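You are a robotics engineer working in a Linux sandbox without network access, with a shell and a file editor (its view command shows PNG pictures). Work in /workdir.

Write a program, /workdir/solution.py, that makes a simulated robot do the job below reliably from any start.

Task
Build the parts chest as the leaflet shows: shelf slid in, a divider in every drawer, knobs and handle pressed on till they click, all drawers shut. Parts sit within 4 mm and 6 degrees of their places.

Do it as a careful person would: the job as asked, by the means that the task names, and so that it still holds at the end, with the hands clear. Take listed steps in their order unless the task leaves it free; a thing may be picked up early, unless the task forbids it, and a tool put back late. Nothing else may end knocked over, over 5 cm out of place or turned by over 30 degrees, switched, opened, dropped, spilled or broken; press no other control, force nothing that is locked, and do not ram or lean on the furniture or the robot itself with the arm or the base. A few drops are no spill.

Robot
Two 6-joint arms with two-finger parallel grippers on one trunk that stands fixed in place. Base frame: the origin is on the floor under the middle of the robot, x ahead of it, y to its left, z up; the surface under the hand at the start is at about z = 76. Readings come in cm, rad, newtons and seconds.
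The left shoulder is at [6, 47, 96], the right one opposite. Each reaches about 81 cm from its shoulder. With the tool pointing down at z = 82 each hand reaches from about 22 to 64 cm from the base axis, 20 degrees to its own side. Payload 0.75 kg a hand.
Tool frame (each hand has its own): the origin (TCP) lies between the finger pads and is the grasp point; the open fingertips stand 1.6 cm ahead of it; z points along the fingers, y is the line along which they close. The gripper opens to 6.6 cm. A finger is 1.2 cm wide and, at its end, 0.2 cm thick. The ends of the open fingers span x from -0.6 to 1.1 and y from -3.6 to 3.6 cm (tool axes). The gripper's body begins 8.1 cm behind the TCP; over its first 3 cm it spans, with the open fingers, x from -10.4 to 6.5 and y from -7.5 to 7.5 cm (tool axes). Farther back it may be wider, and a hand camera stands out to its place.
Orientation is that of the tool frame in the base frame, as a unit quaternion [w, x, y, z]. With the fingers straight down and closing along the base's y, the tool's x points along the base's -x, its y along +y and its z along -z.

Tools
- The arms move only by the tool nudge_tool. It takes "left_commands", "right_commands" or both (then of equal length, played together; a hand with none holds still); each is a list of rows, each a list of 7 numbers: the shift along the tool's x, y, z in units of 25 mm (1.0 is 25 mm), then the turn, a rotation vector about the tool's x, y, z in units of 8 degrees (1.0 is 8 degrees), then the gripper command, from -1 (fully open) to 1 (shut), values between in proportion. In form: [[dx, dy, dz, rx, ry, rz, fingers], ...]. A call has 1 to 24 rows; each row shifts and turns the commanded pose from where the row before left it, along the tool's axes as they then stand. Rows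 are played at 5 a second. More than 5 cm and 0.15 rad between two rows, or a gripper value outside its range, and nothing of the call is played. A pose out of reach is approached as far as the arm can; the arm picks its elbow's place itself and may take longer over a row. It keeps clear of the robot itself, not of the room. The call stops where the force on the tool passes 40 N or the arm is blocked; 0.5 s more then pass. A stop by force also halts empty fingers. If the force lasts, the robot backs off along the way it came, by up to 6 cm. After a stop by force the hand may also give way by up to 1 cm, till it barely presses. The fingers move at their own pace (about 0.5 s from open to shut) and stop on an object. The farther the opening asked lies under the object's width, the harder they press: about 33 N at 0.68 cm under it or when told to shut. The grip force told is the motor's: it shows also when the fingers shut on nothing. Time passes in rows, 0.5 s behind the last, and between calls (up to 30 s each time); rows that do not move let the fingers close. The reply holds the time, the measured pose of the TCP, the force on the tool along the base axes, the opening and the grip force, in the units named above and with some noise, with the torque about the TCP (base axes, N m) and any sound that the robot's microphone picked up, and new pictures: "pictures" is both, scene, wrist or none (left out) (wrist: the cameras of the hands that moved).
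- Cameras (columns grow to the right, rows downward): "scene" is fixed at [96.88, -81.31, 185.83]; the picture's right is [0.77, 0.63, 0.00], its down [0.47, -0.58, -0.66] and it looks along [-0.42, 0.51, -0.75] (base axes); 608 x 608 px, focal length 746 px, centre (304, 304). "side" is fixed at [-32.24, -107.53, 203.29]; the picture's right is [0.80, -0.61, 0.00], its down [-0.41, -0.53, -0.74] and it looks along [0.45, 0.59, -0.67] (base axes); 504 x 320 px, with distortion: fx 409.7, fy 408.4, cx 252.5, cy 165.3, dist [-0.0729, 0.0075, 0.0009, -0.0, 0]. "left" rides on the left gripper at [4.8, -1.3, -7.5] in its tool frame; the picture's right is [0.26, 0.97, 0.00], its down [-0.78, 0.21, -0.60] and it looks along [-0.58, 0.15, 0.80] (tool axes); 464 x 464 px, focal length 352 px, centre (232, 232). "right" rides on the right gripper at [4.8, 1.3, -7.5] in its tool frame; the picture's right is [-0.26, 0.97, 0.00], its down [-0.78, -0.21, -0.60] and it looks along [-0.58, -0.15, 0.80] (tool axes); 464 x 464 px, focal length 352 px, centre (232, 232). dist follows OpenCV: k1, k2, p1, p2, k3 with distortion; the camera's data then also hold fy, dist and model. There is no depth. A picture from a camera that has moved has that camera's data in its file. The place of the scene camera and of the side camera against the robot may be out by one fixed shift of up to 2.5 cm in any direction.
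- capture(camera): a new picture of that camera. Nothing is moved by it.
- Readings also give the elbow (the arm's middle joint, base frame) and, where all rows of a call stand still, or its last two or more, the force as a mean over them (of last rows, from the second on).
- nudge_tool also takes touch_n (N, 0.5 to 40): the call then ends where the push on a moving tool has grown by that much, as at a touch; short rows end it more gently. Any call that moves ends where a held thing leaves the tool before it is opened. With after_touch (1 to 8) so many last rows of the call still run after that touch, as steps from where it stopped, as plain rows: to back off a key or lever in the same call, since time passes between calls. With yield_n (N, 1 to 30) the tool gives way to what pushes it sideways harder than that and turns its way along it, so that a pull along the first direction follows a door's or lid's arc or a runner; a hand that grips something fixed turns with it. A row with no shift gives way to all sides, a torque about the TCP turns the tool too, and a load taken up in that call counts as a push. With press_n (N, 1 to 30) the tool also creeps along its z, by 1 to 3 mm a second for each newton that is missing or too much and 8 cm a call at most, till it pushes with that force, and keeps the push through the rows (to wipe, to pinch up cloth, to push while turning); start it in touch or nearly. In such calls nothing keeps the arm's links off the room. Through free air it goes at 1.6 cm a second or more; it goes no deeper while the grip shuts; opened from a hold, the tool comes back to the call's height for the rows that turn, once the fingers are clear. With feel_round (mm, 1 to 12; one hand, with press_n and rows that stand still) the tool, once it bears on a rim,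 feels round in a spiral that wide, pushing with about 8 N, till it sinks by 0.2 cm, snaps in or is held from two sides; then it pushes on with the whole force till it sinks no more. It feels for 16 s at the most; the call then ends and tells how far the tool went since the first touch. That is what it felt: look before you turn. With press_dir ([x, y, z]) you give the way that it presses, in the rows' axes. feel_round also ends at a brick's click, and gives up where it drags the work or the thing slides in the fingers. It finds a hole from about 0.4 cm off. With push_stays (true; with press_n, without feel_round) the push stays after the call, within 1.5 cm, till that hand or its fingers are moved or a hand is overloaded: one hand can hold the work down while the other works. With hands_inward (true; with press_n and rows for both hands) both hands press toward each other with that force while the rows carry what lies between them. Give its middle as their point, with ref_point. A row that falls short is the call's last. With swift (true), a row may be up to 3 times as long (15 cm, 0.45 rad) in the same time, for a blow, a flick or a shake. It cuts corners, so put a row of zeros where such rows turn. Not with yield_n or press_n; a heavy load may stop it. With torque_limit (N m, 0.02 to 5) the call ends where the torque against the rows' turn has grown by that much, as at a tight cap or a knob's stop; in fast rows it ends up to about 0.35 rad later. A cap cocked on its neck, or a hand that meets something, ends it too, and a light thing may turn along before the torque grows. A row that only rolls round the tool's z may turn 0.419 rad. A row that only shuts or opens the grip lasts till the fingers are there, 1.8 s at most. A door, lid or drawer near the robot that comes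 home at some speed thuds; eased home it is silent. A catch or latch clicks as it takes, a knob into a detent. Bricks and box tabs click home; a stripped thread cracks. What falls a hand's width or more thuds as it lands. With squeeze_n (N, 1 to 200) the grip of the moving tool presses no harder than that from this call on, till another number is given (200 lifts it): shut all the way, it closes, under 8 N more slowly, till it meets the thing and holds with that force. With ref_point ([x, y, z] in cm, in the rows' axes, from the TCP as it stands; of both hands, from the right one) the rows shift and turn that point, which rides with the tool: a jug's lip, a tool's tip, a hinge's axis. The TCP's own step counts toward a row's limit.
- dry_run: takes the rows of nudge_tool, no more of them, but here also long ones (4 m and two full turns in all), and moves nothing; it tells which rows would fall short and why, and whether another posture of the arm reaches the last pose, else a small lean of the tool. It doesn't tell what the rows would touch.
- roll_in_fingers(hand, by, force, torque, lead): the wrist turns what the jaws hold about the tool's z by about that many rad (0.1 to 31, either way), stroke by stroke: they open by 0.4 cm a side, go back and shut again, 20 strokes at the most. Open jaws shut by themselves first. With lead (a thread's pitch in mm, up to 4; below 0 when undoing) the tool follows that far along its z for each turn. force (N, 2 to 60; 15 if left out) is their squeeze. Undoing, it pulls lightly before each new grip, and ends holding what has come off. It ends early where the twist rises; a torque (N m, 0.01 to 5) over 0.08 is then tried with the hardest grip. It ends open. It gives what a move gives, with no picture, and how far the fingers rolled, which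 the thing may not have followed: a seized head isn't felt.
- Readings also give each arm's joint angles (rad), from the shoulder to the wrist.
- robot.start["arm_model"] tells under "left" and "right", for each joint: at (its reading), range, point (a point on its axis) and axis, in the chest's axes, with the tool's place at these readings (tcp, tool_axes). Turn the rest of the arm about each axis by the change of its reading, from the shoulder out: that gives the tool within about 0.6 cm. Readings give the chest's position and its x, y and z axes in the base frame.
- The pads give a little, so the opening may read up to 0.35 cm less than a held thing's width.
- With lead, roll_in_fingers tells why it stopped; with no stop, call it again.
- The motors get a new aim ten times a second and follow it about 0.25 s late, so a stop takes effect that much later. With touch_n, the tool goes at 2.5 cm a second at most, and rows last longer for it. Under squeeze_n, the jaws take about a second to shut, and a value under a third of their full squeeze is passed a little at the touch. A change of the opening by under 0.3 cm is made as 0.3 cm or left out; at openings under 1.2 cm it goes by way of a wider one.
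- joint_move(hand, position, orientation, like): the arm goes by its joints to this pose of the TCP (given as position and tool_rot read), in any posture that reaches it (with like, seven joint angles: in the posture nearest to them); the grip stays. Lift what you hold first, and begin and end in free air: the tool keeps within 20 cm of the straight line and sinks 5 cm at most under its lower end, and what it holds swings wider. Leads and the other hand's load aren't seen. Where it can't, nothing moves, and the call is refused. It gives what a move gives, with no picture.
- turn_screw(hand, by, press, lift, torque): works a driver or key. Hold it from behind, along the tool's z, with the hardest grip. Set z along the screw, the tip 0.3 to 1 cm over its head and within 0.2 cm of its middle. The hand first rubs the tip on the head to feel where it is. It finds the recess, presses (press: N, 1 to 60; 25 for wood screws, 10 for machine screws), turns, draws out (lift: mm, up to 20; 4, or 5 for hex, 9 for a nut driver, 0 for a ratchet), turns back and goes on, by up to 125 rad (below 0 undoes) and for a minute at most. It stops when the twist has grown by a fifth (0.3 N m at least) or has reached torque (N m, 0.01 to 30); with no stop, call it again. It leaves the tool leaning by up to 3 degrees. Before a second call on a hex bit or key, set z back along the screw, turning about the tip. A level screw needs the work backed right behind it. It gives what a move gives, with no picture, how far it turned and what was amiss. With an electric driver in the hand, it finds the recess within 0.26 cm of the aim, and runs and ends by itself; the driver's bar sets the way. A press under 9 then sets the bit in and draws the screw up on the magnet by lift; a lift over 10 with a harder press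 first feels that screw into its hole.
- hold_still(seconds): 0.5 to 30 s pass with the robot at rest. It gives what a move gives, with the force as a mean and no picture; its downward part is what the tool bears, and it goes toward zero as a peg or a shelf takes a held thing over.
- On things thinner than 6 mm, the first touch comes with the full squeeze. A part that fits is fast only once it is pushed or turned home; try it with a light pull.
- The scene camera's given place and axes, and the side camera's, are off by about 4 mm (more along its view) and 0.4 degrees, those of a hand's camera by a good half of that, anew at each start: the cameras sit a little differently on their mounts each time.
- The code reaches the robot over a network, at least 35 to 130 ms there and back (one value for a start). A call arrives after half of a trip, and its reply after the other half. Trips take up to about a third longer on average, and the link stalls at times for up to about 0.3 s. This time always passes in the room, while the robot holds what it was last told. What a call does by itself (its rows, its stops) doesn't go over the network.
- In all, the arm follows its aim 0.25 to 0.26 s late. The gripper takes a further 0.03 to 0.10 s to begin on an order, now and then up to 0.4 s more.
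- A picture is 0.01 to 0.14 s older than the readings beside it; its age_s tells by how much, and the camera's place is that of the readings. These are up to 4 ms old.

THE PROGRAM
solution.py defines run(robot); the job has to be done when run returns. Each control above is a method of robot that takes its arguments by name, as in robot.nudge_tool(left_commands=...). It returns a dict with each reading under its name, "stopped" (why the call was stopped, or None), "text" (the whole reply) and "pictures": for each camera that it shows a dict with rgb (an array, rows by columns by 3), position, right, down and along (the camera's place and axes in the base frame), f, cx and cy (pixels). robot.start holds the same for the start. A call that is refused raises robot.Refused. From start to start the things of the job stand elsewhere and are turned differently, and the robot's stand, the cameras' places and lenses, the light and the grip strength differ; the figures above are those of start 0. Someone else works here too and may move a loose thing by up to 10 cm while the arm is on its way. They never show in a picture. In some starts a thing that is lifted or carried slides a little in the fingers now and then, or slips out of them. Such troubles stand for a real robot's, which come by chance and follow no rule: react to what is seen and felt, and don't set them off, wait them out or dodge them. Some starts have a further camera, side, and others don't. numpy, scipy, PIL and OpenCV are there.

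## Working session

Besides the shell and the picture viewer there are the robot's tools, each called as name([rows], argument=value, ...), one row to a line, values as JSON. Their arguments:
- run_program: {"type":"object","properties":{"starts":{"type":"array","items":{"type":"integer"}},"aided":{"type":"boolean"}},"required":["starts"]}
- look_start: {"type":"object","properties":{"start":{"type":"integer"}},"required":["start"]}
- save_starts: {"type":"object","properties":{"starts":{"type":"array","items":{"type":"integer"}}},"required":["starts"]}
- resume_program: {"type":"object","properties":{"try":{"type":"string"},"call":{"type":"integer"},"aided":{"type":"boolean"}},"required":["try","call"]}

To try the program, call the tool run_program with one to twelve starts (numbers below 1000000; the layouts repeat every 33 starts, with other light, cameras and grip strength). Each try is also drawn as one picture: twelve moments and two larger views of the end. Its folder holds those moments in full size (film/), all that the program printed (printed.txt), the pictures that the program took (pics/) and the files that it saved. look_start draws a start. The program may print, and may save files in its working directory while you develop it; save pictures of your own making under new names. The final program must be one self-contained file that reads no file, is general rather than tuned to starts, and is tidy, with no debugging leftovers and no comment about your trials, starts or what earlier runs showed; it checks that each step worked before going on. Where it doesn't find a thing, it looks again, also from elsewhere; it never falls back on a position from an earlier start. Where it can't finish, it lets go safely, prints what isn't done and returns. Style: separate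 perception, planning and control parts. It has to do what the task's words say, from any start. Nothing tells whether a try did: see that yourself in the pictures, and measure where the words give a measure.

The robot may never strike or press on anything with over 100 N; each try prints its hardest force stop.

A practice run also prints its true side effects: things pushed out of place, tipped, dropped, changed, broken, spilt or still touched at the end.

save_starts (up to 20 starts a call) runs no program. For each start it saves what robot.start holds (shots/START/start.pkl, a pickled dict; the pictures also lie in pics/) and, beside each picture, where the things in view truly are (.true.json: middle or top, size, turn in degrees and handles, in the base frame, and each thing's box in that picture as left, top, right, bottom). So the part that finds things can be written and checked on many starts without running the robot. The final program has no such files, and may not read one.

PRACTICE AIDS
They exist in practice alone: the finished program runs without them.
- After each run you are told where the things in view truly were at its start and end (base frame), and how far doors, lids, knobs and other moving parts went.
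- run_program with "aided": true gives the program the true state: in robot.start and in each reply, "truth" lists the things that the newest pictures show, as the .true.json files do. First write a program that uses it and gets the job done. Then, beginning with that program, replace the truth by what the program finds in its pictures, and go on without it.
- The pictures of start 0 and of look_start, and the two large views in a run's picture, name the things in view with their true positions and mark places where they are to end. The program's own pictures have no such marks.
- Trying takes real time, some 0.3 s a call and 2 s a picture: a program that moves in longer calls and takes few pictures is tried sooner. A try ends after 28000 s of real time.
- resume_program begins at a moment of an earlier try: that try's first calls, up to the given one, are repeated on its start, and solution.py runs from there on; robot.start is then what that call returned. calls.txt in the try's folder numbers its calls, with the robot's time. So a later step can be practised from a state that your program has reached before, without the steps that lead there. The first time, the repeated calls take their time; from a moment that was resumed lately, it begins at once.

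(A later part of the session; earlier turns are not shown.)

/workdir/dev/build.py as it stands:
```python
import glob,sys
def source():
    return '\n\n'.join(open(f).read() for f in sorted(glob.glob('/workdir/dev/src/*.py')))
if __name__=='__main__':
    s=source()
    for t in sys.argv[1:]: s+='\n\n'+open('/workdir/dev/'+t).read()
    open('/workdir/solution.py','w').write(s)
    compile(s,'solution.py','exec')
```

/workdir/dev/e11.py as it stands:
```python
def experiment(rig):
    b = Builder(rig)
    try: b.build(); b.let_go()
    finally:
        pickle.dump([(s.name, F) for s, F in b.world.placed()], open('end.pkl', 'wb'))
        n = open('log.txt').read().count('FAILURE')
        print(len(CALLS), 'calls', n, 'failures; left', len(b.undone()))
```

```bash
cd /workdir/dev; cat src/55* src/52*
```

```text
# ---------------------------------------------------------------------------
# Planning: routes by which parts get from grip to grip
# ---------------------------------------------------------------------------

HOVER = 3.5
MOVE_PRICE = 8.0


class NoWay(Failure):
    """Planning finds no way."""


def movable(thing):
    return thing.shape in PARTS and thing.shape is not DIVIDER and not thing.parts(DRAWER)


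def hovering(tools, height=HOVER, up=Z):
    """The poses from which the hand goes down to these."""
    return shifted(tools, height * (0.5 * up - 0.5 * tools[..., :3, 2]))


def clearing_height(thing, grip):
    """The height of hovering at which the fingertips are just above the thing that they are to take."""
    return 3.8 if thing.shape is DRAWER and grip.width > 1 else 1.9


def pose_costs(arm, relief, tools, opening):
    """What it costs a hand to come down to each pose."""
    costs = arm.strain(tools)
    reached = np.flatnonzero(costs < np.inf)
    above = hovering(tools[reached])
    costs[reached] = np.maximum(costs[reached], arm.strain(above)) + relief.crowding(tools[reached], opening)
    costs[reached[~relief.clears_hand(above, opening, 0.4)]] = np.inf
    return costs


def putting_costs(arm, relief, tools, opening):
    """A thing is not put down where a hand could only just take it again, and rather where it can come straight down."""
    costs = pose_costs(arm, relief, tools, opening)
    good = np.flatnonzero(costs < 7)
    costs[costs >= 7] = np.inf
    costs[good] += np.minimum(arm.strain(shifted(tools[good], 7 * Z)) / 4, 3)
    return costs


def grip_costs(arm, relief, frames, grips):
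    """A table of costs, with a row for each frame of the part and a column for each grip."""
    return np.stack([pose_costs(arm, relief, frames @ grip.approach, grip.opening) + grip.price(arm)
                     for grip in grips], 1)


def way_costs(ways, relief, frames):
    """For each frame of a part, the costs of the ways (arm, grip, cost of going on) to take it."""
    return np.stack([pose_costs(arm, relief, frames @ grip.approach, grip.opening) + grip.price(arm) + onward
                     for arm, grip, onward in ways], 1)


def readiness(ways, relief, frames):
    return way_costs(ways, relief, frames).min(1)


def away_from(places, reach):
    def worth(relief, frames):
        gaps = np.min([np.linalg.norm(frames[:, :2, 3] - place[:2, 3], axis=1) for place in places], axis=0)
        return np.where(gaps > reach, 0.0, np.inf)
    return worth


def before_case(case, points):
    """Which points lie in the space before the case's front, where parts are slid in."""
    local = apply(inverse(case), points)
    return (local[..., 0] < 0) & (local[..., 0] > -21) & (np.abs(local[..., 1]) < 12.5)


def stances(thing):
    """The ways in which a thing can rest, the one nearest to its present attitude first."""
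    tumbled = [frame for frame, _ in TUMBLES if thing.askew and frame[2, :3] @ thing.frame[2, :3] > 0.9]
    return sorted(STANCES.get(thing.shape, [np.eye(4)]) + tumbled, key=lambda frame: -frame[2, :3] @ thing.frame[2, :3])


def free_spots(world, relief, thing, postures, step=2.0):
    """Frames at which a thing can rest in some stances on the bare bench, and a cost for tight, far or hindering ones."""
    places = np.stack(np.meshgrid(np.arange(world.edge + 3, 68, step), np.arange(-62, 62, step)), -1).reshape(-1, 2)
    places = np.c_[places, np.zeros(len(places))]
    places = places[relief.under(places, 1.0) == 0]
    frames = np.vstack([shifted(np.tile(flat_pose(0, 0, yaw * DEG) @ stance, (len(places), 1, 1)), places)
                        for stance in postures for yaw in range(0, 360, 15 if thing.shape is CASE else 30)])
    points = apply_each(frames, thing.underside)
    free = (points[..., 0].min(1) > world.edge + 1.0) & (relief.under(points, 0.8).max(1) == 0)
    frames, points = frames[free], points[free]
    costs = (2.5 * (relief.under(points, 2.0).max(1) > 0) + 1.0 * (points[..., 0].min(1) < world.edge + 3)
             + np.linalg.norm(frames[:, :3, 3] - thing.frame[:3, 3], axis=1) * (1 + 2 * len(world.shunned)) / 12)
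    for frame in world.shunned:
        costs += 2 * MOVE_PRICE * (np.linalg.norm(frames[:, :2, 3] - frame[:2, 3], axis=1) < 5)
    for case in world.all(CASE):
        if case is not thing:
            costs += 4.0 * before_case(case.frame, points).any(1)
    return frames, costs


def fragility(worth, relief, frames):
    """How much dearer it is to go on from each frame, whose worth is finite, if the thing comes to stand a little off it."""
    costs = []
    for x, y, yaw in ((0, 0, 0), (1, 1, 1), (1, -1, -1), (-1, 1, -1), (-1, -1, 1)):
        off = shifted(frames, (0.3 * x, 0.3 * y, 0))
        off[:, :3, :3] = rot_z(1.5 * yaw * DEG) @ frames[:, :3, :3]
        costs.append(worth(relief, off))
    return np.max(costs, axis=0) - costs[0]


def case_touches(cases, points, margins):
    """Which frames of the case come within their margins of some of the points."""
    local = (points - cases[:, None, :3, 3]) @ cases[:, :3, :3]
    return np.all(np.abs(local) < CASE.high + np.reshape(margins, (-1, 1)), axis=2).any(1)


def passed_over(case, spots, things):
    """Which of the things the case would pass over on its straight way to a spot: a row for each spot."""
    twists = [difference(case.frame, spot) for spot in spots]
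    frames = np.array([nudged(case.frame, share * twist) for twist in twists for share in np.arange(1, 12) / 12])
    return np.stack([case_touches(frames, apply(thing.frame, thing.underside), 0.9).reshape(len(spots), -1).any(1)
                     for thing in things], 1)


def crossing_costs(case, spots, things):
    """The case has little to hold it by, so it is kept low: parts are cleared from its way, and the rest shunned."""
    passed = passed_over(case, spots, things)
    fixed = passed[:, [not movable(thing) for thing in things]].sum(1)
    return np.where(fixed < 2, MOVE_PRICE * (passed.sum(1) + 1.5 * fixed), np.inf)


def wrist_turns(arm, start, ends):
    """A cost for each of the ends at which the hand only gets from a start by turning the long way round."""
    return 2 * MOVE_PRICE * ramp(np.nan_to_num(np.abs(arm.solve(ends)[:, 5] - arm.solve(start)[5])), 2.8, 4.5)


def plan_move(arms, world, thing, worth):
    """The first move (arm, grip, spot) of the cheapest route to a good place, or None to leave the thing be.

    worth gives the cost of going on from each of an array of frames, among the things of a relief.
    """
    relief = Relief(world, thing)
    unlucky = MOVE_PRICE * max(0, thing.setbacks - 2)
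    staying = worth(relief, thing.frame[None])[0] + unlucky
    if staying < MOVE_PRICE:
        return None
    holds = [(arm, grip) for arm in arms for grip in grips_for(thing)]
    taking = np.array([grip_costs(arm, relief, thing.frame[None], [grip])[0, 0] for arm, grip in holds])
    spots, spot_costs = free_spots(world, relief, thing, stances(thing)[:1 + thing.askew])
    near = np.linalg.norm(spots[:, :2, 3] - thing.frame[:2, 3], axis=1) < 4
    to_go = direct = worth(relief, spots) + spot_costs + MOVE_PRICE + unlucky * near

    def costs_at(chosen, wanted):
        table = np.full((len(spots), len(holds)), np.inf)
        for index in np.flatnonzero(wanted):
            arm, grip = holds[index]
            table[chosen, index] = putting_costs(arm, relief, spots[chosen] @ grip.pose, grip.opening) + grip.price(arm)
        return table

    totals = taking + costs_at(to_go < np.inf, taking < np.inf) + to_go[:, None]
    if min(staying, np.min(totals, initial=np.inf)) > 2.5 * MOVE_PRICE and taking.min() < np.inf:
        costs = costs_at(slice(None), (taking < np.inf) | [grip.cost < 3 or thing.askew for _, grip in holds])
        for _ in range(3):
            onward = np.min(costs + to_go[:, None], axis=0, initial=np.inf)
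            to_go = np.minimum(to_go, np.min(costs + onward, axis=1) + spot_costs + MOVE_PRICE)
        totals = taking + costs + to_go[:, None]
    least = np.min(totals, axis=1, initial=np.inf)
    if np.any(least < staying):
        final = to_go[least.argmin()] == direct[least.argmin()]
        rivals = np.flatnonzero((to_go == direct) & (least < staying) if final else least < least.min() + MOVE_PRICE)
        rivals = rivals[np.argsort(least[rivals])[:400 if thing.shape is CASE else 150]]
        spots, totals = spots[rivals], totals[rivals]
        if final:
            totals += np.minimum(fragility(worth, relief, spots), np.inf if thing.shape is CASE else 3 * MOVE_PRICE)[:, None]
        if thing.shape is CASE:
            totals += crossing_costs(thing, spots, relief.things)[:, None]
            totals += np.stack([wrist_turns(arm, thing.frame @ grip.pose, spots @ grip.pose) for arm, grip in holds], 1)
        spot, hold = np.unravel_index(totals.argmin(), totals.shape)
        log("plan", thing.shape.name, round(staying, 1), round(least.min(), 1), round(totals.min(), 1), final, len(rivals))
        if totals[spot, hold] < staying:
            return (*holds[hold], spots[spot])
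    if staying == np.inf:
        raise NoWay(f"no way to bring the {thing.shape.name} where it is needed")
    return None


def taking_cost(arms, world, thing):
    relief = Relief(world, thing)
    return min(grip_costs(arm, relief, thing.frame[None], grips_for(thing)).min() for arm in arms)


def reaching_points(arms, relief, thing, most=12):
    """For each of the best ways to take a thing, the points that the hand fills as it comes down, and their radii."""
    ways = [(arm, grip, 0.0) for arm in arms for grip in grips_for(thing)]
    costs = way_costs(ways, relief, thing.frame[None])[0]
    tools = [(thing.frame @ ways[index][1].approach, ways[index][1].opening)
             for index in np.argsort(costs) if costs[index] < np.inf]
    return [body_balls(None, tool, opening) for tool, opening in tools[:most] + tools[most::4]]


def in_the_way(cases, reaches, margin):
    """Which frames of the case leave none of these ways to take a thing."""
    blocked = np.ones(len(cases), bool)
    for centres, radii in reaches:
        blocked[blocked] = case_touches(cases[blocked], centres, margin + radii)
    return blocked


def plan_room(arms, world, thing, others, plan):
    """One of some others that hinders a plan for a thing, and the worth of the places that it might go to.

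    They are thought away, first singly and then more and more, until the plan works; those that
    are hemmed in themselves come late, and the case last.
    """
    cases = [other for other in others if other.shape is CASE]
    others = sorted(set(others) - set(cases), key=lambda other: distance(other.frame, thing.frame))
    handy = [other for other in others if taking_cost(arms, world, other) < np.inf]
    others = handy + [other for other in others if other not in handy]
    heaps = [others[:count + 1] for count in range(len(others))]
    trial = copy.copy(world)
    for gone in [[other] for other in handy] + heaps + [heap + [case] for case in cases for heap in ([], others)]:
        trial.things = [kept for kept in world.things if kept not in gone]
        with contextlib.suppress(NoWay):
            move, other = plan(trial), gone[-1]
            reaches = reaching_points(arms, Relief(trial, thing), thing) if other.shape is CASE else []
            if reaches and in_the_way(other.frame[None], reaches, 0.7)[0]:
                return other, lambda relief, frames: np.where(in_the_way(frames, reaches, 2.0), np.inf, 0.0)
            return other, away_from([thing.frame, other.frame] + ([move[2]] if move else []), 5 + thing.radius + other.radius)
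    raise NoWay(f"no way to bring the {thing.shape.name} where it is needed")


def plan_clearing(arms, world, case, spot):
    """A part that lies in the case's way to a spot and can be moved, and the worth of places for it; or None."""
    parts = [thing for thing in world.things if movable(thing) and thing is not case]
    for part in itertools.compress(parts, passed_over(case, [spot], parts)[0] if parts else ()):
        worth = away_from(np.linspace(case.frame, spot, 5), 1.5 + case.radius + part.radius)
        with contextlib.suppress(NoWay):
            if plan_move(arms, world, part, worth):
                return part, worth
    return None


def setting_down(frames, hold, opening):
    """Tool poses at which a held thing rests at these frames, or as near as the bench lets the fingers go."""
    tools = frames @ inverse(hold)
    lowest = apply_each(tools, finger_points(round(opening, 1)))[..., 2].min(1)
    return shifted(tools, np.maximum(TABLE_Z + 0.03 - lowest, 0)[:, None] * Z)


def plan_put(arm, world, thing, hold, opening, worth):
    """The best spot at which a hand can put down what it holds."""
    relief = Relief(world, thing)
    spots, costs = free_spots(world, relief, thing, stances(thing))
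    putting = pose_costs(arm, relief, setting_down(spots, hold, opening), opening)
    costs += putting + 3 * MOVE_PRICE * (putting > 7) + MOVE_PRICE * thing.askew * (spots[:, 2, 2] < UPRIGHT)
    good = np.flatnonzero(costs < np.inf)
    if not len(good):
        raise NoWay(f"no room to put down the {thing.shape.name}")
    if worth:
        costs[good] += np.minimum(worth(relief, spots[good]), 3 * MOVE_PRICE)
    return spots[costs.argmin()]
# ---------------------------------------------------------------------------
# Planning: the ways to hold each part
# ---------------------------------------------------------------------------


class Grip:
    """The tool's pose in a part's frame, given by the fingertips' place and angles in degrees.

    The hand may lean at the approach; the part then rights itself in the fingers.
    They close to the width, or to at most the slack more.
    """

    def __init__(self, tips, yaw, pitch, width, opening, cost=0.0, lean=0.0, slack=0.0, resting=np.eye(4)):
        self.pose, self.approach = (inverse(resting) @ pose(tips, tool_axes(yaw * DEG, pitch * DEG, angle * DEG))
                                    @ pose(-FINGERTIP) for angle in (0, lean))
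        self.tips, self.yaw, self.pitch, self.lean = np.array(tips, float), yaw, pitch, lean
        self.width, self.slack, self.opening, self.cost = width, slack, opening, cost

    def price(self, arm):
        return self.cost + 1.5 * arm.setbacks[self]


def lowest_tips(pitch, gap):
    """The height of the fingertips' middle when their lower corner is a gap above a surface."""
    return gap + 0.5 * abs(math.sin(pitch * DEG))


CASE_GRIPS = [Grip((0, y, CASE_TOP + lowest_tips(pitch, 0.05)), yaw, pitch, 1.4, 3.2,
                   pitch / 25 + abs(math.cos(yaw * DEG)))
              for y in (-SOCKET_Y, SOCKET_Y) for yaw in np.add.outer((0, 180), (0, 45, 67.5, 90, 112.5, 135)).flat
              for pitch in (0, 20, 35)]

SHELF_GRIPS = [Grip((x * math.cos(yaw * DEG), y, SHELF_PLATE + lowest_tips(pitch, 0.15 + abs(lean) / 60)), yaw, pitch,
                    0.12, 2.0, abs(lean) / 2.5 + abs(x) / 5 + 2 * (pitch > 45), lean, abs(lean) / 35)
               for y in (-RIB_Y, RIB_Y) for yaw in (0, 180) for lean in (0, -8, 8, -16, 16, -24, 24, -31, 31)
               for x, pitch in ((0, 0), (0, 20), (0, 40), (-2.7, 25), (-2.7, 40), (-2.7, 50))
               if abs(lean) < 20 or pitch < 30]

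DIVIDER_GRIPS = [Grip((0, 0, DIVIDER_TOP - 1.1), yaw, pitch, 0.16, 1.8, pitch / 20)
                 for yaw in (90, -90) for pitch in (0, 15, 30)]

DRAWER_GRIPS = [Grip((x * math.cos(yaw * DEG), 0, z), yaw, pitch, 5.1, 6.2, abs(x) / 5 + (z > 2) * 2 + (pitch < 0))
                for yaw in (0, 180) for z in (1.4, 2.4)
                for x, pitch in ((2.3, -20), (2.3, 0), (0, 0), (0.5, 20), (1, 40), (-2.6, 25), (-2.6, 42))]

SPARE_GRIPS = [Grip((x * math.cos(yaw * DEG), 0, 1.4), yaw, pitch, 5.1, 6.2, 3)
               for yaw in (0, 180) for x, pitch in ((-2.6, 13), (-1.2, 22), (0.5, 30), (2, 35))]

# To slide a drawer in, the camera has to look toward the case
SLIDING_GRIPS = [grip for grip in DRAWER_GRIPS if grip.yaw == 0]

WALL_GRIPS = [Grip((x, math.sin(yaw * DEG), DRAWER_TOP - 1.1), yaw, pitch, 0.12, 2.0, 7)
              for x in (-4.1, 4.1) for yaw in (-90, 90) for pitch in (0, 25, 45)]
TUMBLED_GRIPS = [Grip(Z * (outline.high[2] - 1.8), yaw, pitch, 2 * outline.high[1], 2 * outline.high[1] + 1.1, 2,
                      resting=frame) for frame, outline in TUMBLES for yaw in (0, 180) for pitch in (0, 20)]


def knob_grip(yaw, pitch, opening, cost, gap=0.2, slack=0.0):
    middle = -X * (1.1 - 0.65 * abs(math.sin(yaw * DEG)))
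    ahead = 0.4 * math.sin(pitch * DEG) * rot_z(yaw * DEG)[:, 0]
    return Grip(middle + ahead + Z * (lowest_tips(pitch, gap) - KNOB_RADIUS), yaw, pitch, 1.6, opening, cost, slack=slack)


KNOB_GRIPS = [knob_grip(yaw, pitch, opening, (pitch < 0) + (opening < 3))
              for yaw in (0, 180) for pitch in (-20, 0, 22, 40) for opening in (3.2, 2.4)]
ROUGH_KNOB_GRIPS = ([knob_grip(yaw, pitch, 3.4, 3 + pitch / 20 + 2 * (yaw % 90 == 60), slack=0.9)
                     for yaw in range(0, 360, 30) if yaw % 180 for pitch in (0, 25, 40, 49)]
                    + [knob_grip(yaw, 49, 3.2, 3) for yaw in (0, 180)]
                    + [knob_grip(yaw, pitch, 1.9, 6, gap=0.5) for yaw in (0, 180) for pitch in (0, 20)])

LEG_GRIPS = [Grip((BAR_Z - 0.95 + 0.35 * math.sin(pitch * DEG), y, lowest_tips(pitch, 0.05)), yaw,
                  pitch * math.cos(yaw * DEG), 0.95, 2.0, (25 - pitch) / 10, resting=HANDLE_LYING)
             for y in (-SOCKET_Y, SOCKET_Y) for yaw in (0, 180) for pitch in (15, 25)]
LYING_GRIPS = ([Grip((0, y, lowest_tips(pitch, 0.05)), yaw, pitch, 0.93, 2.4, abs(y) / 2 + pitch / 20, resting=HANDLE_LYING)
                for y in (-1.8, 0, 1.8) for yaw in (-90, 90) for pitch in (0, 20, 40)]
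               + [Grip((BAR_Z - 0.95 + 0.35 * math.sin(pitch * DEG) * math.cos(yaw * DEG), y, lowest_tips(pitch, 0.05)),
                       yaw, pitch, 0.95, 2.0, 2 + pitch / 20, slack=0.2, resting=HANDLE_LYING)
                  for y in (-SOCKET_Y, SOCKET_Y) for yaw in (0, 180) for pitch in (0, 20, 40)])
BAR_GRIPS = [Grip((0, 0, BAR_Z - 0.9), yaw, pitch, 0.93, 2.6, abs(pitch) / 20)
             for yaw in (-90, 90) for pitch in (-15, 0, 15, 30)]

GRIPS = {CASE: CASE_GRIPS, SHELF: SHELF_GRIPS, DIVIDER: DIVIDER_GRIPS, DRAWER: DRAWER_GRIPS + SPARE_GRIPS,
         KNOB: KNOB_GRIPS + ROUGH_KNOB_GRIPS, HANDLE: LEG_GRIPS + LYING_GRIPS + BAR_GRIPS}
STANCES = {KNOB: [pose(Z * KNOB_RADIUS)], HANDLE: [HANDLE_LYING, HANDLE_STANDING]}

# Where the shut fingertips bear on a part to push it home
PUSHES = {SHELF: [Grip((-4.7, y, -0.4), 0, pitch, 0, 0, abs(pitch - 36) / 10) for y in (-RIB_Y, RIB_Y) for pitch in (36, 45)],
          DRAWER: [Grip((-DRAWER_END - KNOB_LENGTH - 0.4, 0, 1.5), 0, pitch, 0, 0, abs(pitch - 36) / 10)
                   for pitch in (36, 45)],
          DIVIDER: [Grip(Z * DIVIDER_TOP, yaw, pitch, 0, 0, pitch / 10) for yaw in (0, 180) for pitch in (0, 15)],
          HANDLE: [Grip(Z * BAR_Z - WIRE_RADIUS * tool_axes(yaw * DEG, pitch * DEG)[:, 2], yaw, pitch, 0, 0,
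                        abs(pitch) / 8 + abs(lean) / 15, lean)
                   for yaw in (0, 180) for pitch in (-10, 0, 10, 20) for lean in (0, -20, 20, -35, 35)]}


def grips_for(thing):
    """A drawer can also be taken by an end wall that has no knob."""
    walls = [grip for grip in WALL_GRIPS if thing.shape is DRAWER and (grip.tips[0] > 0 or not thing.parts(KNOB))]
    return GRIPS[thing.shape] + walls + TUMBLED_GRIPS * thing.askew
```

```bash
sleep 570; cat /tmp/s0 /tmp/s1 | cut -c1-220
```

```text
0 cas2 she1 dra38 div6 kno7 han2 84s 898 ok room5 way0 lifts 2,2 H[8, 12, 12, 2, 10] E[0, 0]  
1 she1 dra26 div6 kno9 cas1 han1 46s 746 ok room1 way0 lifts 2 H[7, 1, 24, 0, 0] E[0, 0]  
2 she1 dra24 div6 kno10 cas2 han1 49s 765 ok room1 way0 lifts 2,2 H[3, 2, 25, 0, 0] E[0, 1]  
3 dra26 cas3 kno10 she1 div6 han1 59s 774 ok room0 way2 lifts 2,2,2 H[1, 5, 15, 10, 1] E[0, 0]  
4 han2 cas2 she1 dra24 div6 kno9 52s 751 ok room1 way0 lifts 2,2 H[0, 3, 15, 10, 2] E[0, 0]  
5 she1 dra24 div6 kno10 cas1 han1 43s 738 ok room0 way0 lifts 2 H[7, 1, 20, 0, 2] E[0, 0]  
6 cas3 kno8 she1 div6 dra23 han1 45s 722 ok room0 way1 lifts 6,2,2 H[2, 2, 21, 0, 4] E[0, 1]  
7 she1 dra24 div6 kno10 cas1 han1 38s 731 ok room0 way0 lifts 2 H[8, 3, 19, 0, 0] E[1, 1]  
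8 dra33 cas3 she1 div6 kno11 han1 73s 893 ok room1 way3 lifts 2,2,2 H[5, 8, 17, 0, 9] E[0, 1]  
9 han2 cas3 she1 dra23 div6 kno10 58s 771 ok room2 way0 lifts 2,2,2 H[6, 5, 18, 0, 0] E[0, 0]  
10 cas4 she1 dra24 div6 kno9 han2 53s 784 ok room0 way0 lifts 2,2,2,2 H[0, 11, 11, 8, 0] E[0, 0]  
11 she1 dra24 div6 kno10 cas1 han1 41s 752 ok room0 way0 lifts 2 H[3, 12, 14, 0, 1] E[0, 0]  
12 she1 han2 dra24 div6 kno9 cas1 46s 730 ok room1 way0 lifts 2 H[5, 7, 17, 0, 1] E[1, 3]  
13 dra25 kno9 cas2 she1 han2 div6 61s 785 ok room2 way2 lifts 2,2 H[4, 5, 22, 0, 0] E[0, 1]  
16 cas2 she2 kno9 dra24 div6 han1 63s 762 ok room1 way0 lifts 2,2 H[0, 15, 13, 0, 2] E[0, 0]  
17 kno11 cas4 she1 dra26 div6 han1 58s 819 ok room3 way1 lifts 2,4,2,2 H[8, 1, 22, 0, 1] E[0, 1]  
18 kno12 cas4 she1 dra24 div6 han1 114s 803 ok room4 way0 lifts 6,4,2,2 H[0, 8, 12, 0, 10] E[0, 0]  
19 cas2 she1 han2 dra24 div6 kno8 53s 745 ok room1 way0 lifts 2,2 H[0, 3, 15, 10, 2] E[0, 1]  
20 cas3 she1 dra26 div6 kno8 han2 52s 774 ok room2 way0 lifts 2,2,2 H[11, 1, 20, 0, 0] E[0, 0]  
21 kno11 cas4 she1 dra29 div6 han1 69s 846 ok room2 way1 lifts 2,2,2,2 H[2, 6, 15, 0, 12] E[0, 1]  
22 dra25 cas3 she1 div6 kno7 han2 55s 763 ok room1 way1 lifts 2,2,2 H[9, 3, 12, 1, 6] E[6, 6]  
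23 cas3 she1 dra25 div6 kno8 han1 44s 754 ok room0 way0 lifts 2,2,2 H[8, 1, 19, 0, 3] E[0, 0]  
24 cas3 she1 div6 dra24 kno8 han1 46s 748 ok room1 way0 lifts 6,2,2 H[7, 2, 20, 0, 1] E[0, 0]  
25 cas3 she1 dra24 div6 kno7 han1 41s 723 ok room0 way0 lifts 2,2,2 H[5, 2, 23, 0, 0] E[0, 1]  
26 cas2 she1 div6 dra23 kno10 han2 42s 762 ok room0 way1 lifts 2,2 H[8, 3, 17, 0, 1] E[0, 1]  
27 she1 dra25 div6 kno8 cas1 han2 49s 733 ok room0 way0 lifts 2 H[3, 2, 26, 0, 0] E[0, 0]  
28 she1 han2 dra24 div6 kno8 cas1 47s 717 ok room1 way0 lifts 2 H[4, 4, 10, 9, 3] E[0, 0]  
29 cas3 she1 dra25 div6 kno11 han2 54s 799 ok room1 way0 lifts 2,2,2 H[4, 0, 19, 6, 2] E[0, 0]  
```

```bash
sleep 150; cat /tmp/s0 /tmp/s1 | cut -c1-220 | egrep '^(14|15|30|31|32) '; pgrep -f sim.py; cd /workdir/dev; cat src/75* 
```

```text
14 she1 dra27 div6 kno7 han2 cas1 50s 759 ok room1 way0 lifts 2 H[3, 11, 18, 0, 1] E[0, 2]  
15 she1 dra24 div6 kno11 cas1 han2 50s 766 ok room0 way0 lifts 2 H[3, 1, 13, 9, 4] E[0, 1]  
30 cas2 she1 dra34 div6 kno8 han1 57s 859 ok room0 way0 lifts 2,2 H[2, 3, 18, 14, 3] E[0, 0]  
31 cas2 she1 kno10 dra24 div6 han2 59s 754 ok room2 way0 lifts 2,2 H[0, 4, 14, 12, 0] E[0, 0]  
14344
14347
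# ---------------------------------------------------------------------------
# Control: bringing a held part into its seat by sight
# ---------------------------------------------------------------------------

DITHER = [(0, 0), (0, 0), (0, 0), (1, 0), (-1, 0), (0, 1), (0, -1)]
RIM_DEPTH = 0.1


class Docking:
    """Steers the part in a hand to its seat on a target that stands on the bench or is in the other hand.

    way is the direction in which it goes in, and lead its foremost point. The two arms' ideas of
    the room differ a little: anchor is the target's frame as the part's own hand sees it.
    skew is how much farther along the camera's line of sight the part has been felt to be than it looks.
    """

    def __init__(self, worker, hand, target, seat, way, lead):
        self.worker, self.hand, self.part, self.target = worker, hand, hand.held, target
        self.seat, self.way, self.lead = seat, way, np.array(lead, float)
        self.anchor, self.doubt, self.skew = target.frame, 2.0, 0 * Z
        self.other = worker.other(hand)
        self.watched = self.other.held is target

    def goal(self, offset):
        """The tool's pose with the part at an offset from its seat."""
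        return self.anchor @ shifted(self.seat, offset - self.skew) @ inverse(self.hand.hold)

    def offset(self):
        """How far the leading point is from its seated place, along the target's axes."""
        self.follow_target()
        here = inverse(self.anchor) @ self.hand.tool @ self.hand.hold
        return apply(here, self.lead) - apply(self.seat, self.lead) + self.skew

    def follow_target(self):
        if self.other.held is self.target:
            frame = self.other.tool @ self.other.hold
            self.anchor, self.target.frame = frame @ inverse(self.target.frame) @ self.anchor, frame

    def post_watcher(self, offsets, sights, bearings):
        """Sends the free hand to look at some points of the target, best along one of the bearings."""
        hand, watcher, worker = self.hand, self.other, self.worker
        tools = [self.goal(offset) for offset in offsets]
        blockers = Solids(worker.world.placed(self.part) + self.part.placed(tools[0] @ hand.hold)
                          + [(hand_shape(round(hand.opening, 1)), tools[0])])
        bodies = [body_balls(hand.arm, tool, hand.opening) for tool in [hand.tool] + tools]
        with contextlib.suppress(NoWay):
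            goal = plan_watch(watcher.arm, worker.relief(), blockers, bodies, apply(self.anchor, sights),
                              [self.anchor[:3, :3] @ unit(bearing) for bearing in bearings])
            log("WATCH", dd(self.anchor, goal @ watcher.arm.mount)[:3])
            worker.go(watcher, goal, FULL_OPENING)
            self.watched = True

    def sight(self, spread):
        """Measures the part and the target in the pictures of both hands; returns the pictures."""
        hand, other, part, target = self.hand, self.other, self.part, self.target
        views = self.worker.rig.look(*[hand, other][:1 + self.watched])
        self.follow_target()
        part.frame = hand.tool @ hand.hold
        slides = held_ways(hand.tool, part.frame, 0.15, 2 * DEG)
        moves = (held_ways(other.tool, target.frame, 0.15, 2 * DEG) if other.held is target
                 else level_ways(spread, 8 * spread * DEG) + tilting_ways(0.06, 0.15 * DEG))
        apart, none = free_ways(0.15 * self.doubt, 0.35 * DEG * self.doubt), np.zeros((6, 6))
        part_ways, target_ways = np.vstack([slides, none, none]), np.vstack([none, moves, none])
        anchor_ways = np.vstack([none, moves, ways_about(apart, part.frame, self.anchor)])
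        sightings = []
        for view in views:
            if view.arm is hand.arm:
                pair = [(part.look, part.frame, part_ways), (target.look, self.anchor, anchor_ways)]
            else:
                pair = [(part.look, target.frame @ inverse(self.anchor) @ part.frame,
                         np.vstack([slides, none, -apart])), (target.look, target.frame, target_ways)]
            others = self.worker.blockers(view, part, target)
            sightings += [(shape, frame, view, others + [before[:2]], ways)
                          for (shape, frame, ways), before in zip(pair, pair[::-1])]
        mix, qualities = fit_together(sightings)
        for view, pair in zip(views, zip(qualities[::2], qualities[1::2])):
            holder = hand if view.arm is hand.arm else other
            support, count = pair[holder is other]
            if holder.held and support < 0.5 and count >= 12:
                self.worker.measure_hold(holder, view)
                raise Failure(f"the {holder.held.shape.name} has slid in the fingers")
        if not any(support > 0.55 and count >= 10 for support, count in qualities[1::2]):
            raise Failure(f"the {target.shape.name} is not seen where it was")
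        part.frame = nudged(part.frame, mix @ part_ways)
        target.frame, self.anchor = nudged(target.frame, mix @ target_ways), nudged(self.anchor, mix @ anchor_ways)
        if not self.watched:
            target.frame = self.anchor
        hand.hold = inverse(hand.tool) @ part.frame
        if other.held is target:
            other.hold = inverse(other.tool) @ target.frame
        self.doubt = max(0.5, self.doubt / 2)
        report(self, views)
        return views

    def move(self, *offsets, step=0.8):
        self.follow_target()
        self.hand.bear([self.goal(offset) for offset in offsets], step)

    def steer(self, offset):
        """Moves the part to an offset from its seat, with its leading point exactly on the line."""
        self.follow_target()
        self.hand.steer(self.goal(offset), 0.06, 6, 0.8, apply(self.hand.hold, self.lead),
                        self.anchor[:3, :3] @ self.way, 0.6 * DEG)
        log("steer", self.offset() - offset)

    def feel_depth(self, error):
        """Only one camera sees a knob, and judges its distance poorly: a pin that bears on the rim tells it better."""
        eye = apply(inverse(self.anchor) @ self.hand.tool, self.hand.arm.mount[:3, 3])
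        ray = apply(self.seat, self.lead) + self.offset() - eye
        self.skew = self.skew + ray * np.clip(error, -0.15, 0.4) / (ray @ self.way)
        log("skew", self.skew)

    def attempts(self, mouth, entry, play):
        """Takes the leading point into the mouth, which lies that far before the seat, time after time.

        entry lists the points of its way in, told from the mouth; it is lined up at the first. Pauses whenever
        the leading point is seen well past the mouth and off its way by less than play.
        """
        sideways = np.array([axis for axis in np.eye(3) if axis @ self.way == 0])
        entry, door = np.array(entry, float), -mouth * self.way

        def entered():
            self.sight(0.25)
            depth, aside = (self.offset() - door) @ self.way, sideways @ (self.offset() - entry[-1])
            log("ENTERED", round(depth, 2), "of", entry[-1] @ self.way, aside)
            return depth > 0.5 * entry[-1] @ self.way and np.linalg.norm(aside) < play

        for dither in DITHER:
            line = door + 0.4 * play * (dither @ sideways)
            for back, spread in ((0.5, 0.25), (0, 0.1)):
                self.sight(spread)
                self.steer(line + entry[0] - back * self.way)
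            self.move(*line + entry[1:], step=0.4)
            inside = entered()
            if not inside and self.part.shape is HANDLE:
                self.hand.feel_round(self.anchor[:3, :3] @ self.way)
                inside = entered()
            if inside:
                yield
            elif self.part.shape is KNOB:
                self.feel_depth(RIM_DEPTH - (self.offset() - door) @ self.way)
            self.hand.move(self.goal(self.offset() - self.way * ((self.offset() - door) @ self.way + 1.2)), 0.8)
        raise Failure(f"the {self.part.shape.name} does not go in")

    def enter(self, mouth, entry, play):
        next(self.attempts(mouth, entry, play))

    def press(self, forces, twist=0.0):
        hands = [self.hand] + [self.other] * (self.other.held is self.target)
        point = apply(self.hand.tool @ self.hand.hold, self.lead)
        return self.worker.press(hands, self.anchor[:3, :3] @ self.way, point, forces, twist)

    def leave(self, short, *retreat):
        """Lets go of the part, which is that much short of its seat, and draws the hand back by way of some offsets."""
        hand = self.hand
        self.worker.world.fit(self.part, self.target, self.seat, -short * self.way)
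        stops = [hand.arm.within_reach(shifted(hand.tool, offset)) for offset in retreat]
        hand.refuge = stops[-1]
        hand.release()
        for stop in stops:
            hand.move(stop)
```

```bash
cd /workdir/dev; cat src/60* devtail.py
```

```text
# ---------------------------------------------------------------------------
# Control: one hand, steered in its true pose against friction and sag
# ---------------------------------------------------------------------------

FRICTION_LAG = np.array([0.0045, 0.011, 0.0035, 0.004, 0.002, 0.004])
MOVE_COST = np.array([4.0, 10.0, 4.0, 4.0, 3.0, 2.0])
STIFFNESS = np.array([85.0, 180.0, 250.0, 45.0, 90.0, 20.0]) * 100
MAX_ROWS = 24


class Hand:
    """Keeps track of where a hand is and where its motors aim, and moves it.

    held is the thing in it, hold that thing's frame in the tool's and origin the pose at which it was lifted.
    refuge is a pose in free air to which the hand can go straight back.
    """

    def __init__(self, rig, side, start):
        self.rig, self.side = rig, side
        self.arm = Arm(side, start)
        self.read(start)
        self.aim = self.motors.copy()
        self.sag, self.push, self.lead = np.zeros((3, 6))
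        self.set_opening(self.opening)
        self.held = self.hold = self.grip = self.origin = self.refuge = None

    def read(self, reply):
        self.motors = self.arm.motor_angles(reply)
        self.opening = reply[self.side + "_opening"]
        self.force = np.array(reply[self.side + "_wrist_force"], float)

    @property
    def q(self):
        return self.motors + self.arm.offsets

    @property
    def tool(self):
        return self.arm.forward(self.q)

    @property
    def body(self):
        return body_balls(self.arm, self.tool, self.opening)

    def feels_thing(self):
        return max(0.03, self.grip.width - 0.45) < self.opening < self.grip.width + self.grip.slack + 0.25

    def joints_for(self, tools):
        q = self.arm.solve(np.array(tools))
        if np.any(self.arm.room(q) < -0.03):
            raise Failure(f"the {self.side} hand cannot reach {np.round(tools[-1][:3, 3], 1)}")
        return q

    def rows_through(self, aims):
        """Rows that take the motors' aim through these joint angles."""
        rows, last = [], self.arm.forward(self.aim)
        for aim in aims:
            goal = self.arm.forward(aim)
            whole = difference(last, goal)
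            parts = int(max(np.linalg.norm(whole[:3]) / 4.9, np.linalg.norm(whole[3:]) / 0.147)) + 1
            for _ in range(parts):
                step = np.r_[last[:3, :3].T @ whole[:3] / 2.5, last[:3, :3].T @ whole[3:] / (8 * DEG)]
                rows.append([*map(float, step / parts), self.fingers])
                last = nudged(last, whole / parts)
            self.aim = aim
        return rows

    def aims_along(self, path):
        """Motor aims for a path of true joint angles: each leads its joint by what friction holds back."""
        aims, last = [], self.q
        lead = np.clip(self.aim + self.sag - self.push - self.motors, -FRICTION_LAG, FRICTION_LAG)
        for q in path:
            moving = np.abs(q - last) > 0.0007
            lead = np.where(moving, FRICTION_LAG * np.sign(q - last), 0.6 * lead)
            aims.append(q - self.arm.offsets - self.sag + self.push + lead)
            last = np.where(moving, q, last)
        self.lead = lead
        return aims

    def learn_sag(self, share):
        """Joints that were led to their place show by their miss how far they hang."""
        led = np.abs(self.lead) >= FRICTION_LAG
        self.sag += np.where(led, share, 0.0) * (self.motors - self.aim + self.lead - self.sag)

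    def rows_along(self, legs):
        """Rows along legs of true tool poses, with a pause after each."""
        aims = iter(self.aims_along(self.joints_for(np.vstack(legs))))
        return [row for leg in legs for row in self.rows_through([next(aims) for _ in leg]) + self.still(1)]

    def follow(self, legs, **options):
        return self.rig.follow({self: legs}, **options)

    def move(self, goal, step=2.0, **options):
        return self.follow([straight(self.tool, goal, step)], **options)

    def bear(self, goals, step):
        """Moves through poses at which the hand may be held up, so that its misses tell nothing of its sag."""
        legs = [straight(start, end, step) for start, end in zip([self.tool, *goals], goals)]
        self.rig.run({self: self.rows_along(legs)})

    def still(self, count):
        return [[0.0] * 6 + [self.fingers]] * count

    def correction(self, goal, within, point, loose, turn):
        """The cheapest change of the joints that takes a point of the tool to its place; None if it is there.

        Along the direction loose the point may be farther off.
        """
        scale = np.diag([0, 0, 0, 1 / turn, 1 / turn, 1 / turn])
        scale[:3, :3] = (np.eye(3) - 0.7 * np.outer(loose, loose)) / within
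        here = self.tool @ pose(point)
        miss = scale @ difference(here, goal @ pose(point))
        if np.linalg.norm(miss[:3]) < 1 and np.linalg.norm(miss[3:]) < 1:
            return None
        slopes = scale @ self.arm.jacobian(self.q, here[:3, 3])
        return np.linalg.solve(slopes.T @ slopes + np.diag((6 * MOVE_COST) ** 2), slopes.T @ miss)

    def steer(self, goal, within, tries, step=2.0, point=FINGERTIP, loose=0 * Z, turn=1.0 * DEG):
        """Moves to a pose and corrects until a point of the tool is that near its place."""
        if distance(self.tool, goal) > 0.5:
            self.move(goal, step)
        for _ in range(tries):
            change = self.correction(goal, within, point, loose, turn)
            if change is None:
                return
            self.rig.run({self: self.rows_through(self.aims_along([self.q + change]))})
            self.learn_sag(0.5)

    def rows_to_push(self, force, point):
        """Rows that offset the motors' aim so that the tool exerts a force at a point."""
        push = self.arm.jacobian(self.q, point)[:3].T @ force / STIFFNESS
        aims = [self.aim + (push - self.push) * share for share in (1 / 3, 2 / 3, 1)]
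        self.push = push
        return self.rows_through(aims)

    def rows_to_twist(self, turn, point):
        """Rows that turn the tool to and fro about a point."""
        change = np.linalg.solve(self.arm.jacobian(self.q, point), np.r_[0, 0, 0, turn])
        return self.rows_through([self.aim + change * share for share in (0.5, 1, 0, -1, 0, 1, 0, -1, -0.5, 0)])

    def feel_round(self, way):
        """Presses lightly one way and circles until what the hand holds sinks in."""
        reply = self.rig.play({self: self.still(2)}, press_n=9, feel_round=4, press_dir=[*map(float, way @ self.tool[:3, :3])])
        log("FEEL", extras(reply))
        self.aim = self.motors.copy()

    def set_opening(self, width):
        self.fingers = float(np.clip(1 - 2 * width / FULL_OPENING, -1, 1))

    def open_to(self, width, **options):
        self.set_opening(width)
        return self.rig.play({self: self.still(1)}, **options)

    def release(self):
        opening = max(self.grip.opening, self.opening + 0.7)
        self.held = self.hold = self.grip = None
        self.open_to(opening)

    def look(self):
        return self.rig.look(self)[0]

    def move_and_look(self, goal, step=2.0):
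        return self.rig.views(self.move(goal, step, rest=1, pictures="wrist"))[0]


class Rig:
    """The robot with both its hands, and the count of the clicks that it has heard."""

    def __init__(self, robot):
        self.robot, self.clicks = robot, 0
        self.hands = {side: Hand(self, side, robot.start) for side in SIDES}

    def play(self, rows, pictures="none", **options):
        """Plays rows of one or both hands, in as many calls as that takes, until one is stopped."""
        count = max(map(len, rows.values()))
        rows = {hand: own + hand.still(count - len(own)) for hand, own in rows.items()}
        for first in range(0, count, MAX_ROWS):
            commands = {hand.side + "_commands": own[first:first + MAX_ROWS] for hand, own in rows.items()}
            last = first + MAX_ROWS >= count
            try:
                reply = self.robot.nudge_tool(**commands, pictures=pictures if last else "none", **options)
            except self.robot.Refused as refusal:
                reply = dict(self.robot.hold_still(seconds=0.5), stopped=f"refused: {refusal}")
            self.clicks += "snap" in reply["text"]
            for hand in self.hands.values():
                hand.read(reply)
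            if reply["stopped"] or "out of reach" in reply["text"]:
                for hand in rows:
                    hand.aim, hand.push = hand.motors.copy(), np.zeros(6)
                reply["stopped"] = reply["stopped"] or "out of reach"
                break
        return reply

    def run(self, rows, **options):
        """Plays rows that nothing should stop."""
        reply = self.play(rows, **options)
        if reply["stopped"]:
            raise Failure(reply["stopped"])
        return reply

    def follow(self, paths, rest=0, **options):
        """Moves one or both hands along legs of tool poses."""
        reply = self.run({hand: hand.rows_along(legs) + hand.still(rest) for hand, legs in paths.items()}, **options)
        for hand in paths:
            hand.learn_sag(0.7)
        return reply

    def views(self, reply):
        return [View(reply["pictures"][side], hand.arm, hand.motors, hand.opening)
                for side, hand in self.hands.items() if side in reply["pictures"]]

    def look(self, *hands):
        return self.views(self.run({hand: hand.still(1) for hand in hands}, pictures="wrist"))
import pickle, time
np.set_printoptions(precision=2, suppress=True, linewidth=200)
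CALLS = []; RIG = []
class Spy:
    """logs all calls (without pixels, which the run folder keeps)"""
    def __init__(s, robot): s.r = robot; s.start = robot.start; s.Refused = robot.Refused; s.last = robot.start
    def __getattr__(s, name):
        f = getattr(s.r, name)
        def call(**kw):
            rep = f(**kw); s.last = rep
            CALLS.append((name, kw, {k: v for k, v in rep.items() if k != 'pictures'}))
            return rep
        return call
LOGF = open('log.txt', 'w', buffering=1)
T0 = time.time()
def log(*a):
    if a[0] in ('=====', 'FAILURE'): a += (f'cpu{time.process_time():.0f} w{time.time() - T0:.0f}',)
    if a[0] == 'TAKE' and RIG: print(f'[{len(CALLS)}]', 'sag', *[(h.sag * 1000).round().astype(int) for h in RIG[0].hands.values()], file=LOGF)
    print(f'[{len(CALLS)}]', *a, file=LOGF)
_pp = plan_path
def plan_path(arm, relief, other, start, goal, openings, thing=None, hold=None):
    opening = max(openings); load = thing and apply(hold, thing.underside)
    try: return _pp(arm, relief, other, start, goal, openings, thing, hold)
    except NoWay:
        def info(T):
            c = [m for m in (1.4, .6, 0, -.5) if relief.clears_hand(T[None], opening, max(m, 0), m)[0] and (load is None or relief.clears(T[None], load, max(m, 0), floor=min(m, .8))[0])]
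            return f'p{T[:3,3].round(0)} z{T[:3,2].round(1)} q{arm.solve(T).round(1)} clear{c[:1]} gap{gap_between(body_balls(arm,T,opening),other):.0f}'
        log('NOPATH', arm.side, load is not None, info(start)); log('NOPATH', info(goal))
        raise
SAVED = {}; BIN = open('shots.bin', 'wb')
def keep(tag, views):
    for v in (views if isinstance(views, list) else [views]):
        if not hasattr(v, 'at'):
            b = cv2.imencode('.png', v.rgb)[1].tobytes(); v.at = (BIN.tell(), len(b)); BIN.write(b); BIN.flush()
        SAVED.setdefault(tag, []).append(dict(at=v.at, side=v.arm.side if v.arm else None, motors=v.motors, opening=v.opening, camera=v.camera, f=v.focal, call=len(CALLS)))
FITS = []
def shot(tag, view, placed=()):
    keep(tag, view); FITS.append((tag, len(SAVED[tag]) - 1, [(s.name, f.copy()) for s, f in placed]))
def desc(F): return np.r_[F[:3, 3], yaw_of(F) / DEG, np.degrees(np.arccos(np.clip(F[2, 2], -1, 1)))]
def dd(A, B):
    d = difference(np.eye(4), inverse(A) @ B); return np.r_[d[:3], d[3:] / DEG].round(2)
def dump(rig):
    pickle.dump(dict(calls=CALLS, saved=SAVED, cal={s: h.arm.calibration for s, h in rig.hands.items()}, white={s: h.arm.bench_colour for s, h in rig.hands.items()}, fits=FITS), open('dump.pkl', 'wb'))
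def truth(rig, name):
    return [t for t in rig.robot.last.get('truth', []) if name in t['name']]
def where():
    import traceback,sys
    return '>'.join(f.name for f in traceback.extract_tb(sys.exc_info()[2])[1:])
def run(robot):
    rig = Rig(Spy(robot)); RIG.append(rig)
    try: experiment(rig)
    except Exception:
        import traceback; log(traceback.format_exc()); print(traceback.format_exc().splitlines()[-1][-150:])
    finally: dump(rig)
def usecal(rig, name):
    for s, c in pickle.load(open('/workdir/dev/' + name, 'rb')).items(): rig.hands[s].arm.set_calibration(c)
def st(h, tag=''):
    log(tag, h.side, 'p', h.tool[:3, 3], 'aim', h.arm.forward(h.aim + h.arm.offsets + h.sag)[:3, 3], 'F', h.force, 'open', h.opening, h.squeeze, h.rig.robot.last['stopped'], *[f'{k}={v}' for k, v in h.rig.robot.last.items() if 'allow' not in k and not k.startswith('left j') and k.split('_')[0] not in ('left', 'right', 'clock', 'text', 'pictures', 'stopped', 'chest position', 'chest axes', 'truth')])
NAMES = {'case': 'case', 'shelf': 'ribbed shelf', 'drawer': 'steel drawer', 'divider': 'drawer divider', 'knob': 'red knob', 'handle': 'handle'}
def last_truth():
    for n, kw, r in CALLS[::-1]:
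        if r.get('truth'): return r['truth']
    return []
def true_of(shape, frame):
    c = apply(frame, shape.middle); T = last_truth(); T = T['things'] if isinstance(T, dict) else T
    T = [t for t in T if NAMES[shape.name] in t['name'] and 'strip' not in t['name']]
    return min(T, key=lambda t: np.linalg.norm(t['centre'] - c)) if T else None
def true_offset(w, shape, target, seat, frame=None):
    """true centre of the part from its seated centre, in the target's axes"""
    a, b = true_of(shape, target.frame @ seat if frame is None else frame), true_of(target.shape, target.frame)
    if not a or not b: return None
    R = target.frame[:3, :3]
    if R[2, 2] > 0.999:
        yaw = (b['yaw'] + 90) * DEG; yaw += math.pi * (abs(wrap(yaw - yaw_of(target.frame))) > 1.6)
        if abs(wrap(yaw - yaw_of(target.frame))) < 0.1: R = rot_z(yaw)
    return (R.T @ (np.array(a['centre']) - b['centre']) + target.shape.middle - apply(seat, shape.middle)).round(2)
def report(d, views):
    est = apply(inverse(d.anchor) @ d.part.frame, d.part.shape.middle) - apply(d.seat, d.part.shape.middle)
    tr = true_offset(None, d.part.shape, d.target, d.seat, d.part.frame)
    log('SIGHT', d.part.shape.name, 'lead', d.offset(), 'rot', dd(d.anchor @ d.seat, d.part.frame)[3:], 'ERR', None if tr is None else (est - tr).round(2))
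    for v in views:
        own = v.arm is d.hand.arm; T = d.anchor if own else d.target.frame
        shot('o' if own else 'w', v, d.target.placed(T) + d.part.placed(T @ inverse(d.anchor) @ d.part.frame))
def extras(r):
    return [l[:200] for l in r['text'].splitlines() if not l.startswith(('left_', 'right_', 'chest', 'clock', 'stops so', 'left joints', 'right joints', 'truth'))]
def yaw_of(frame): return math.atan2(frame[1, 0], frame[0, 0])
def wrap(angle): return (angle + math.pi) % (2 * math.pi) - math.pi
```

```bash
cd /workdir/dev; cat /tmp/s1 | tail -1 | cut -c1-200; cp -r src src_028; python3 build.py devtail.py e11.py
```

```text
32 cas3 she1 han2 dra25 div6 kno8 50s 762 ok room1 way0 lifts 2,2,2 H[1, 3, 27, 0, 0] E[0, 0]  
```

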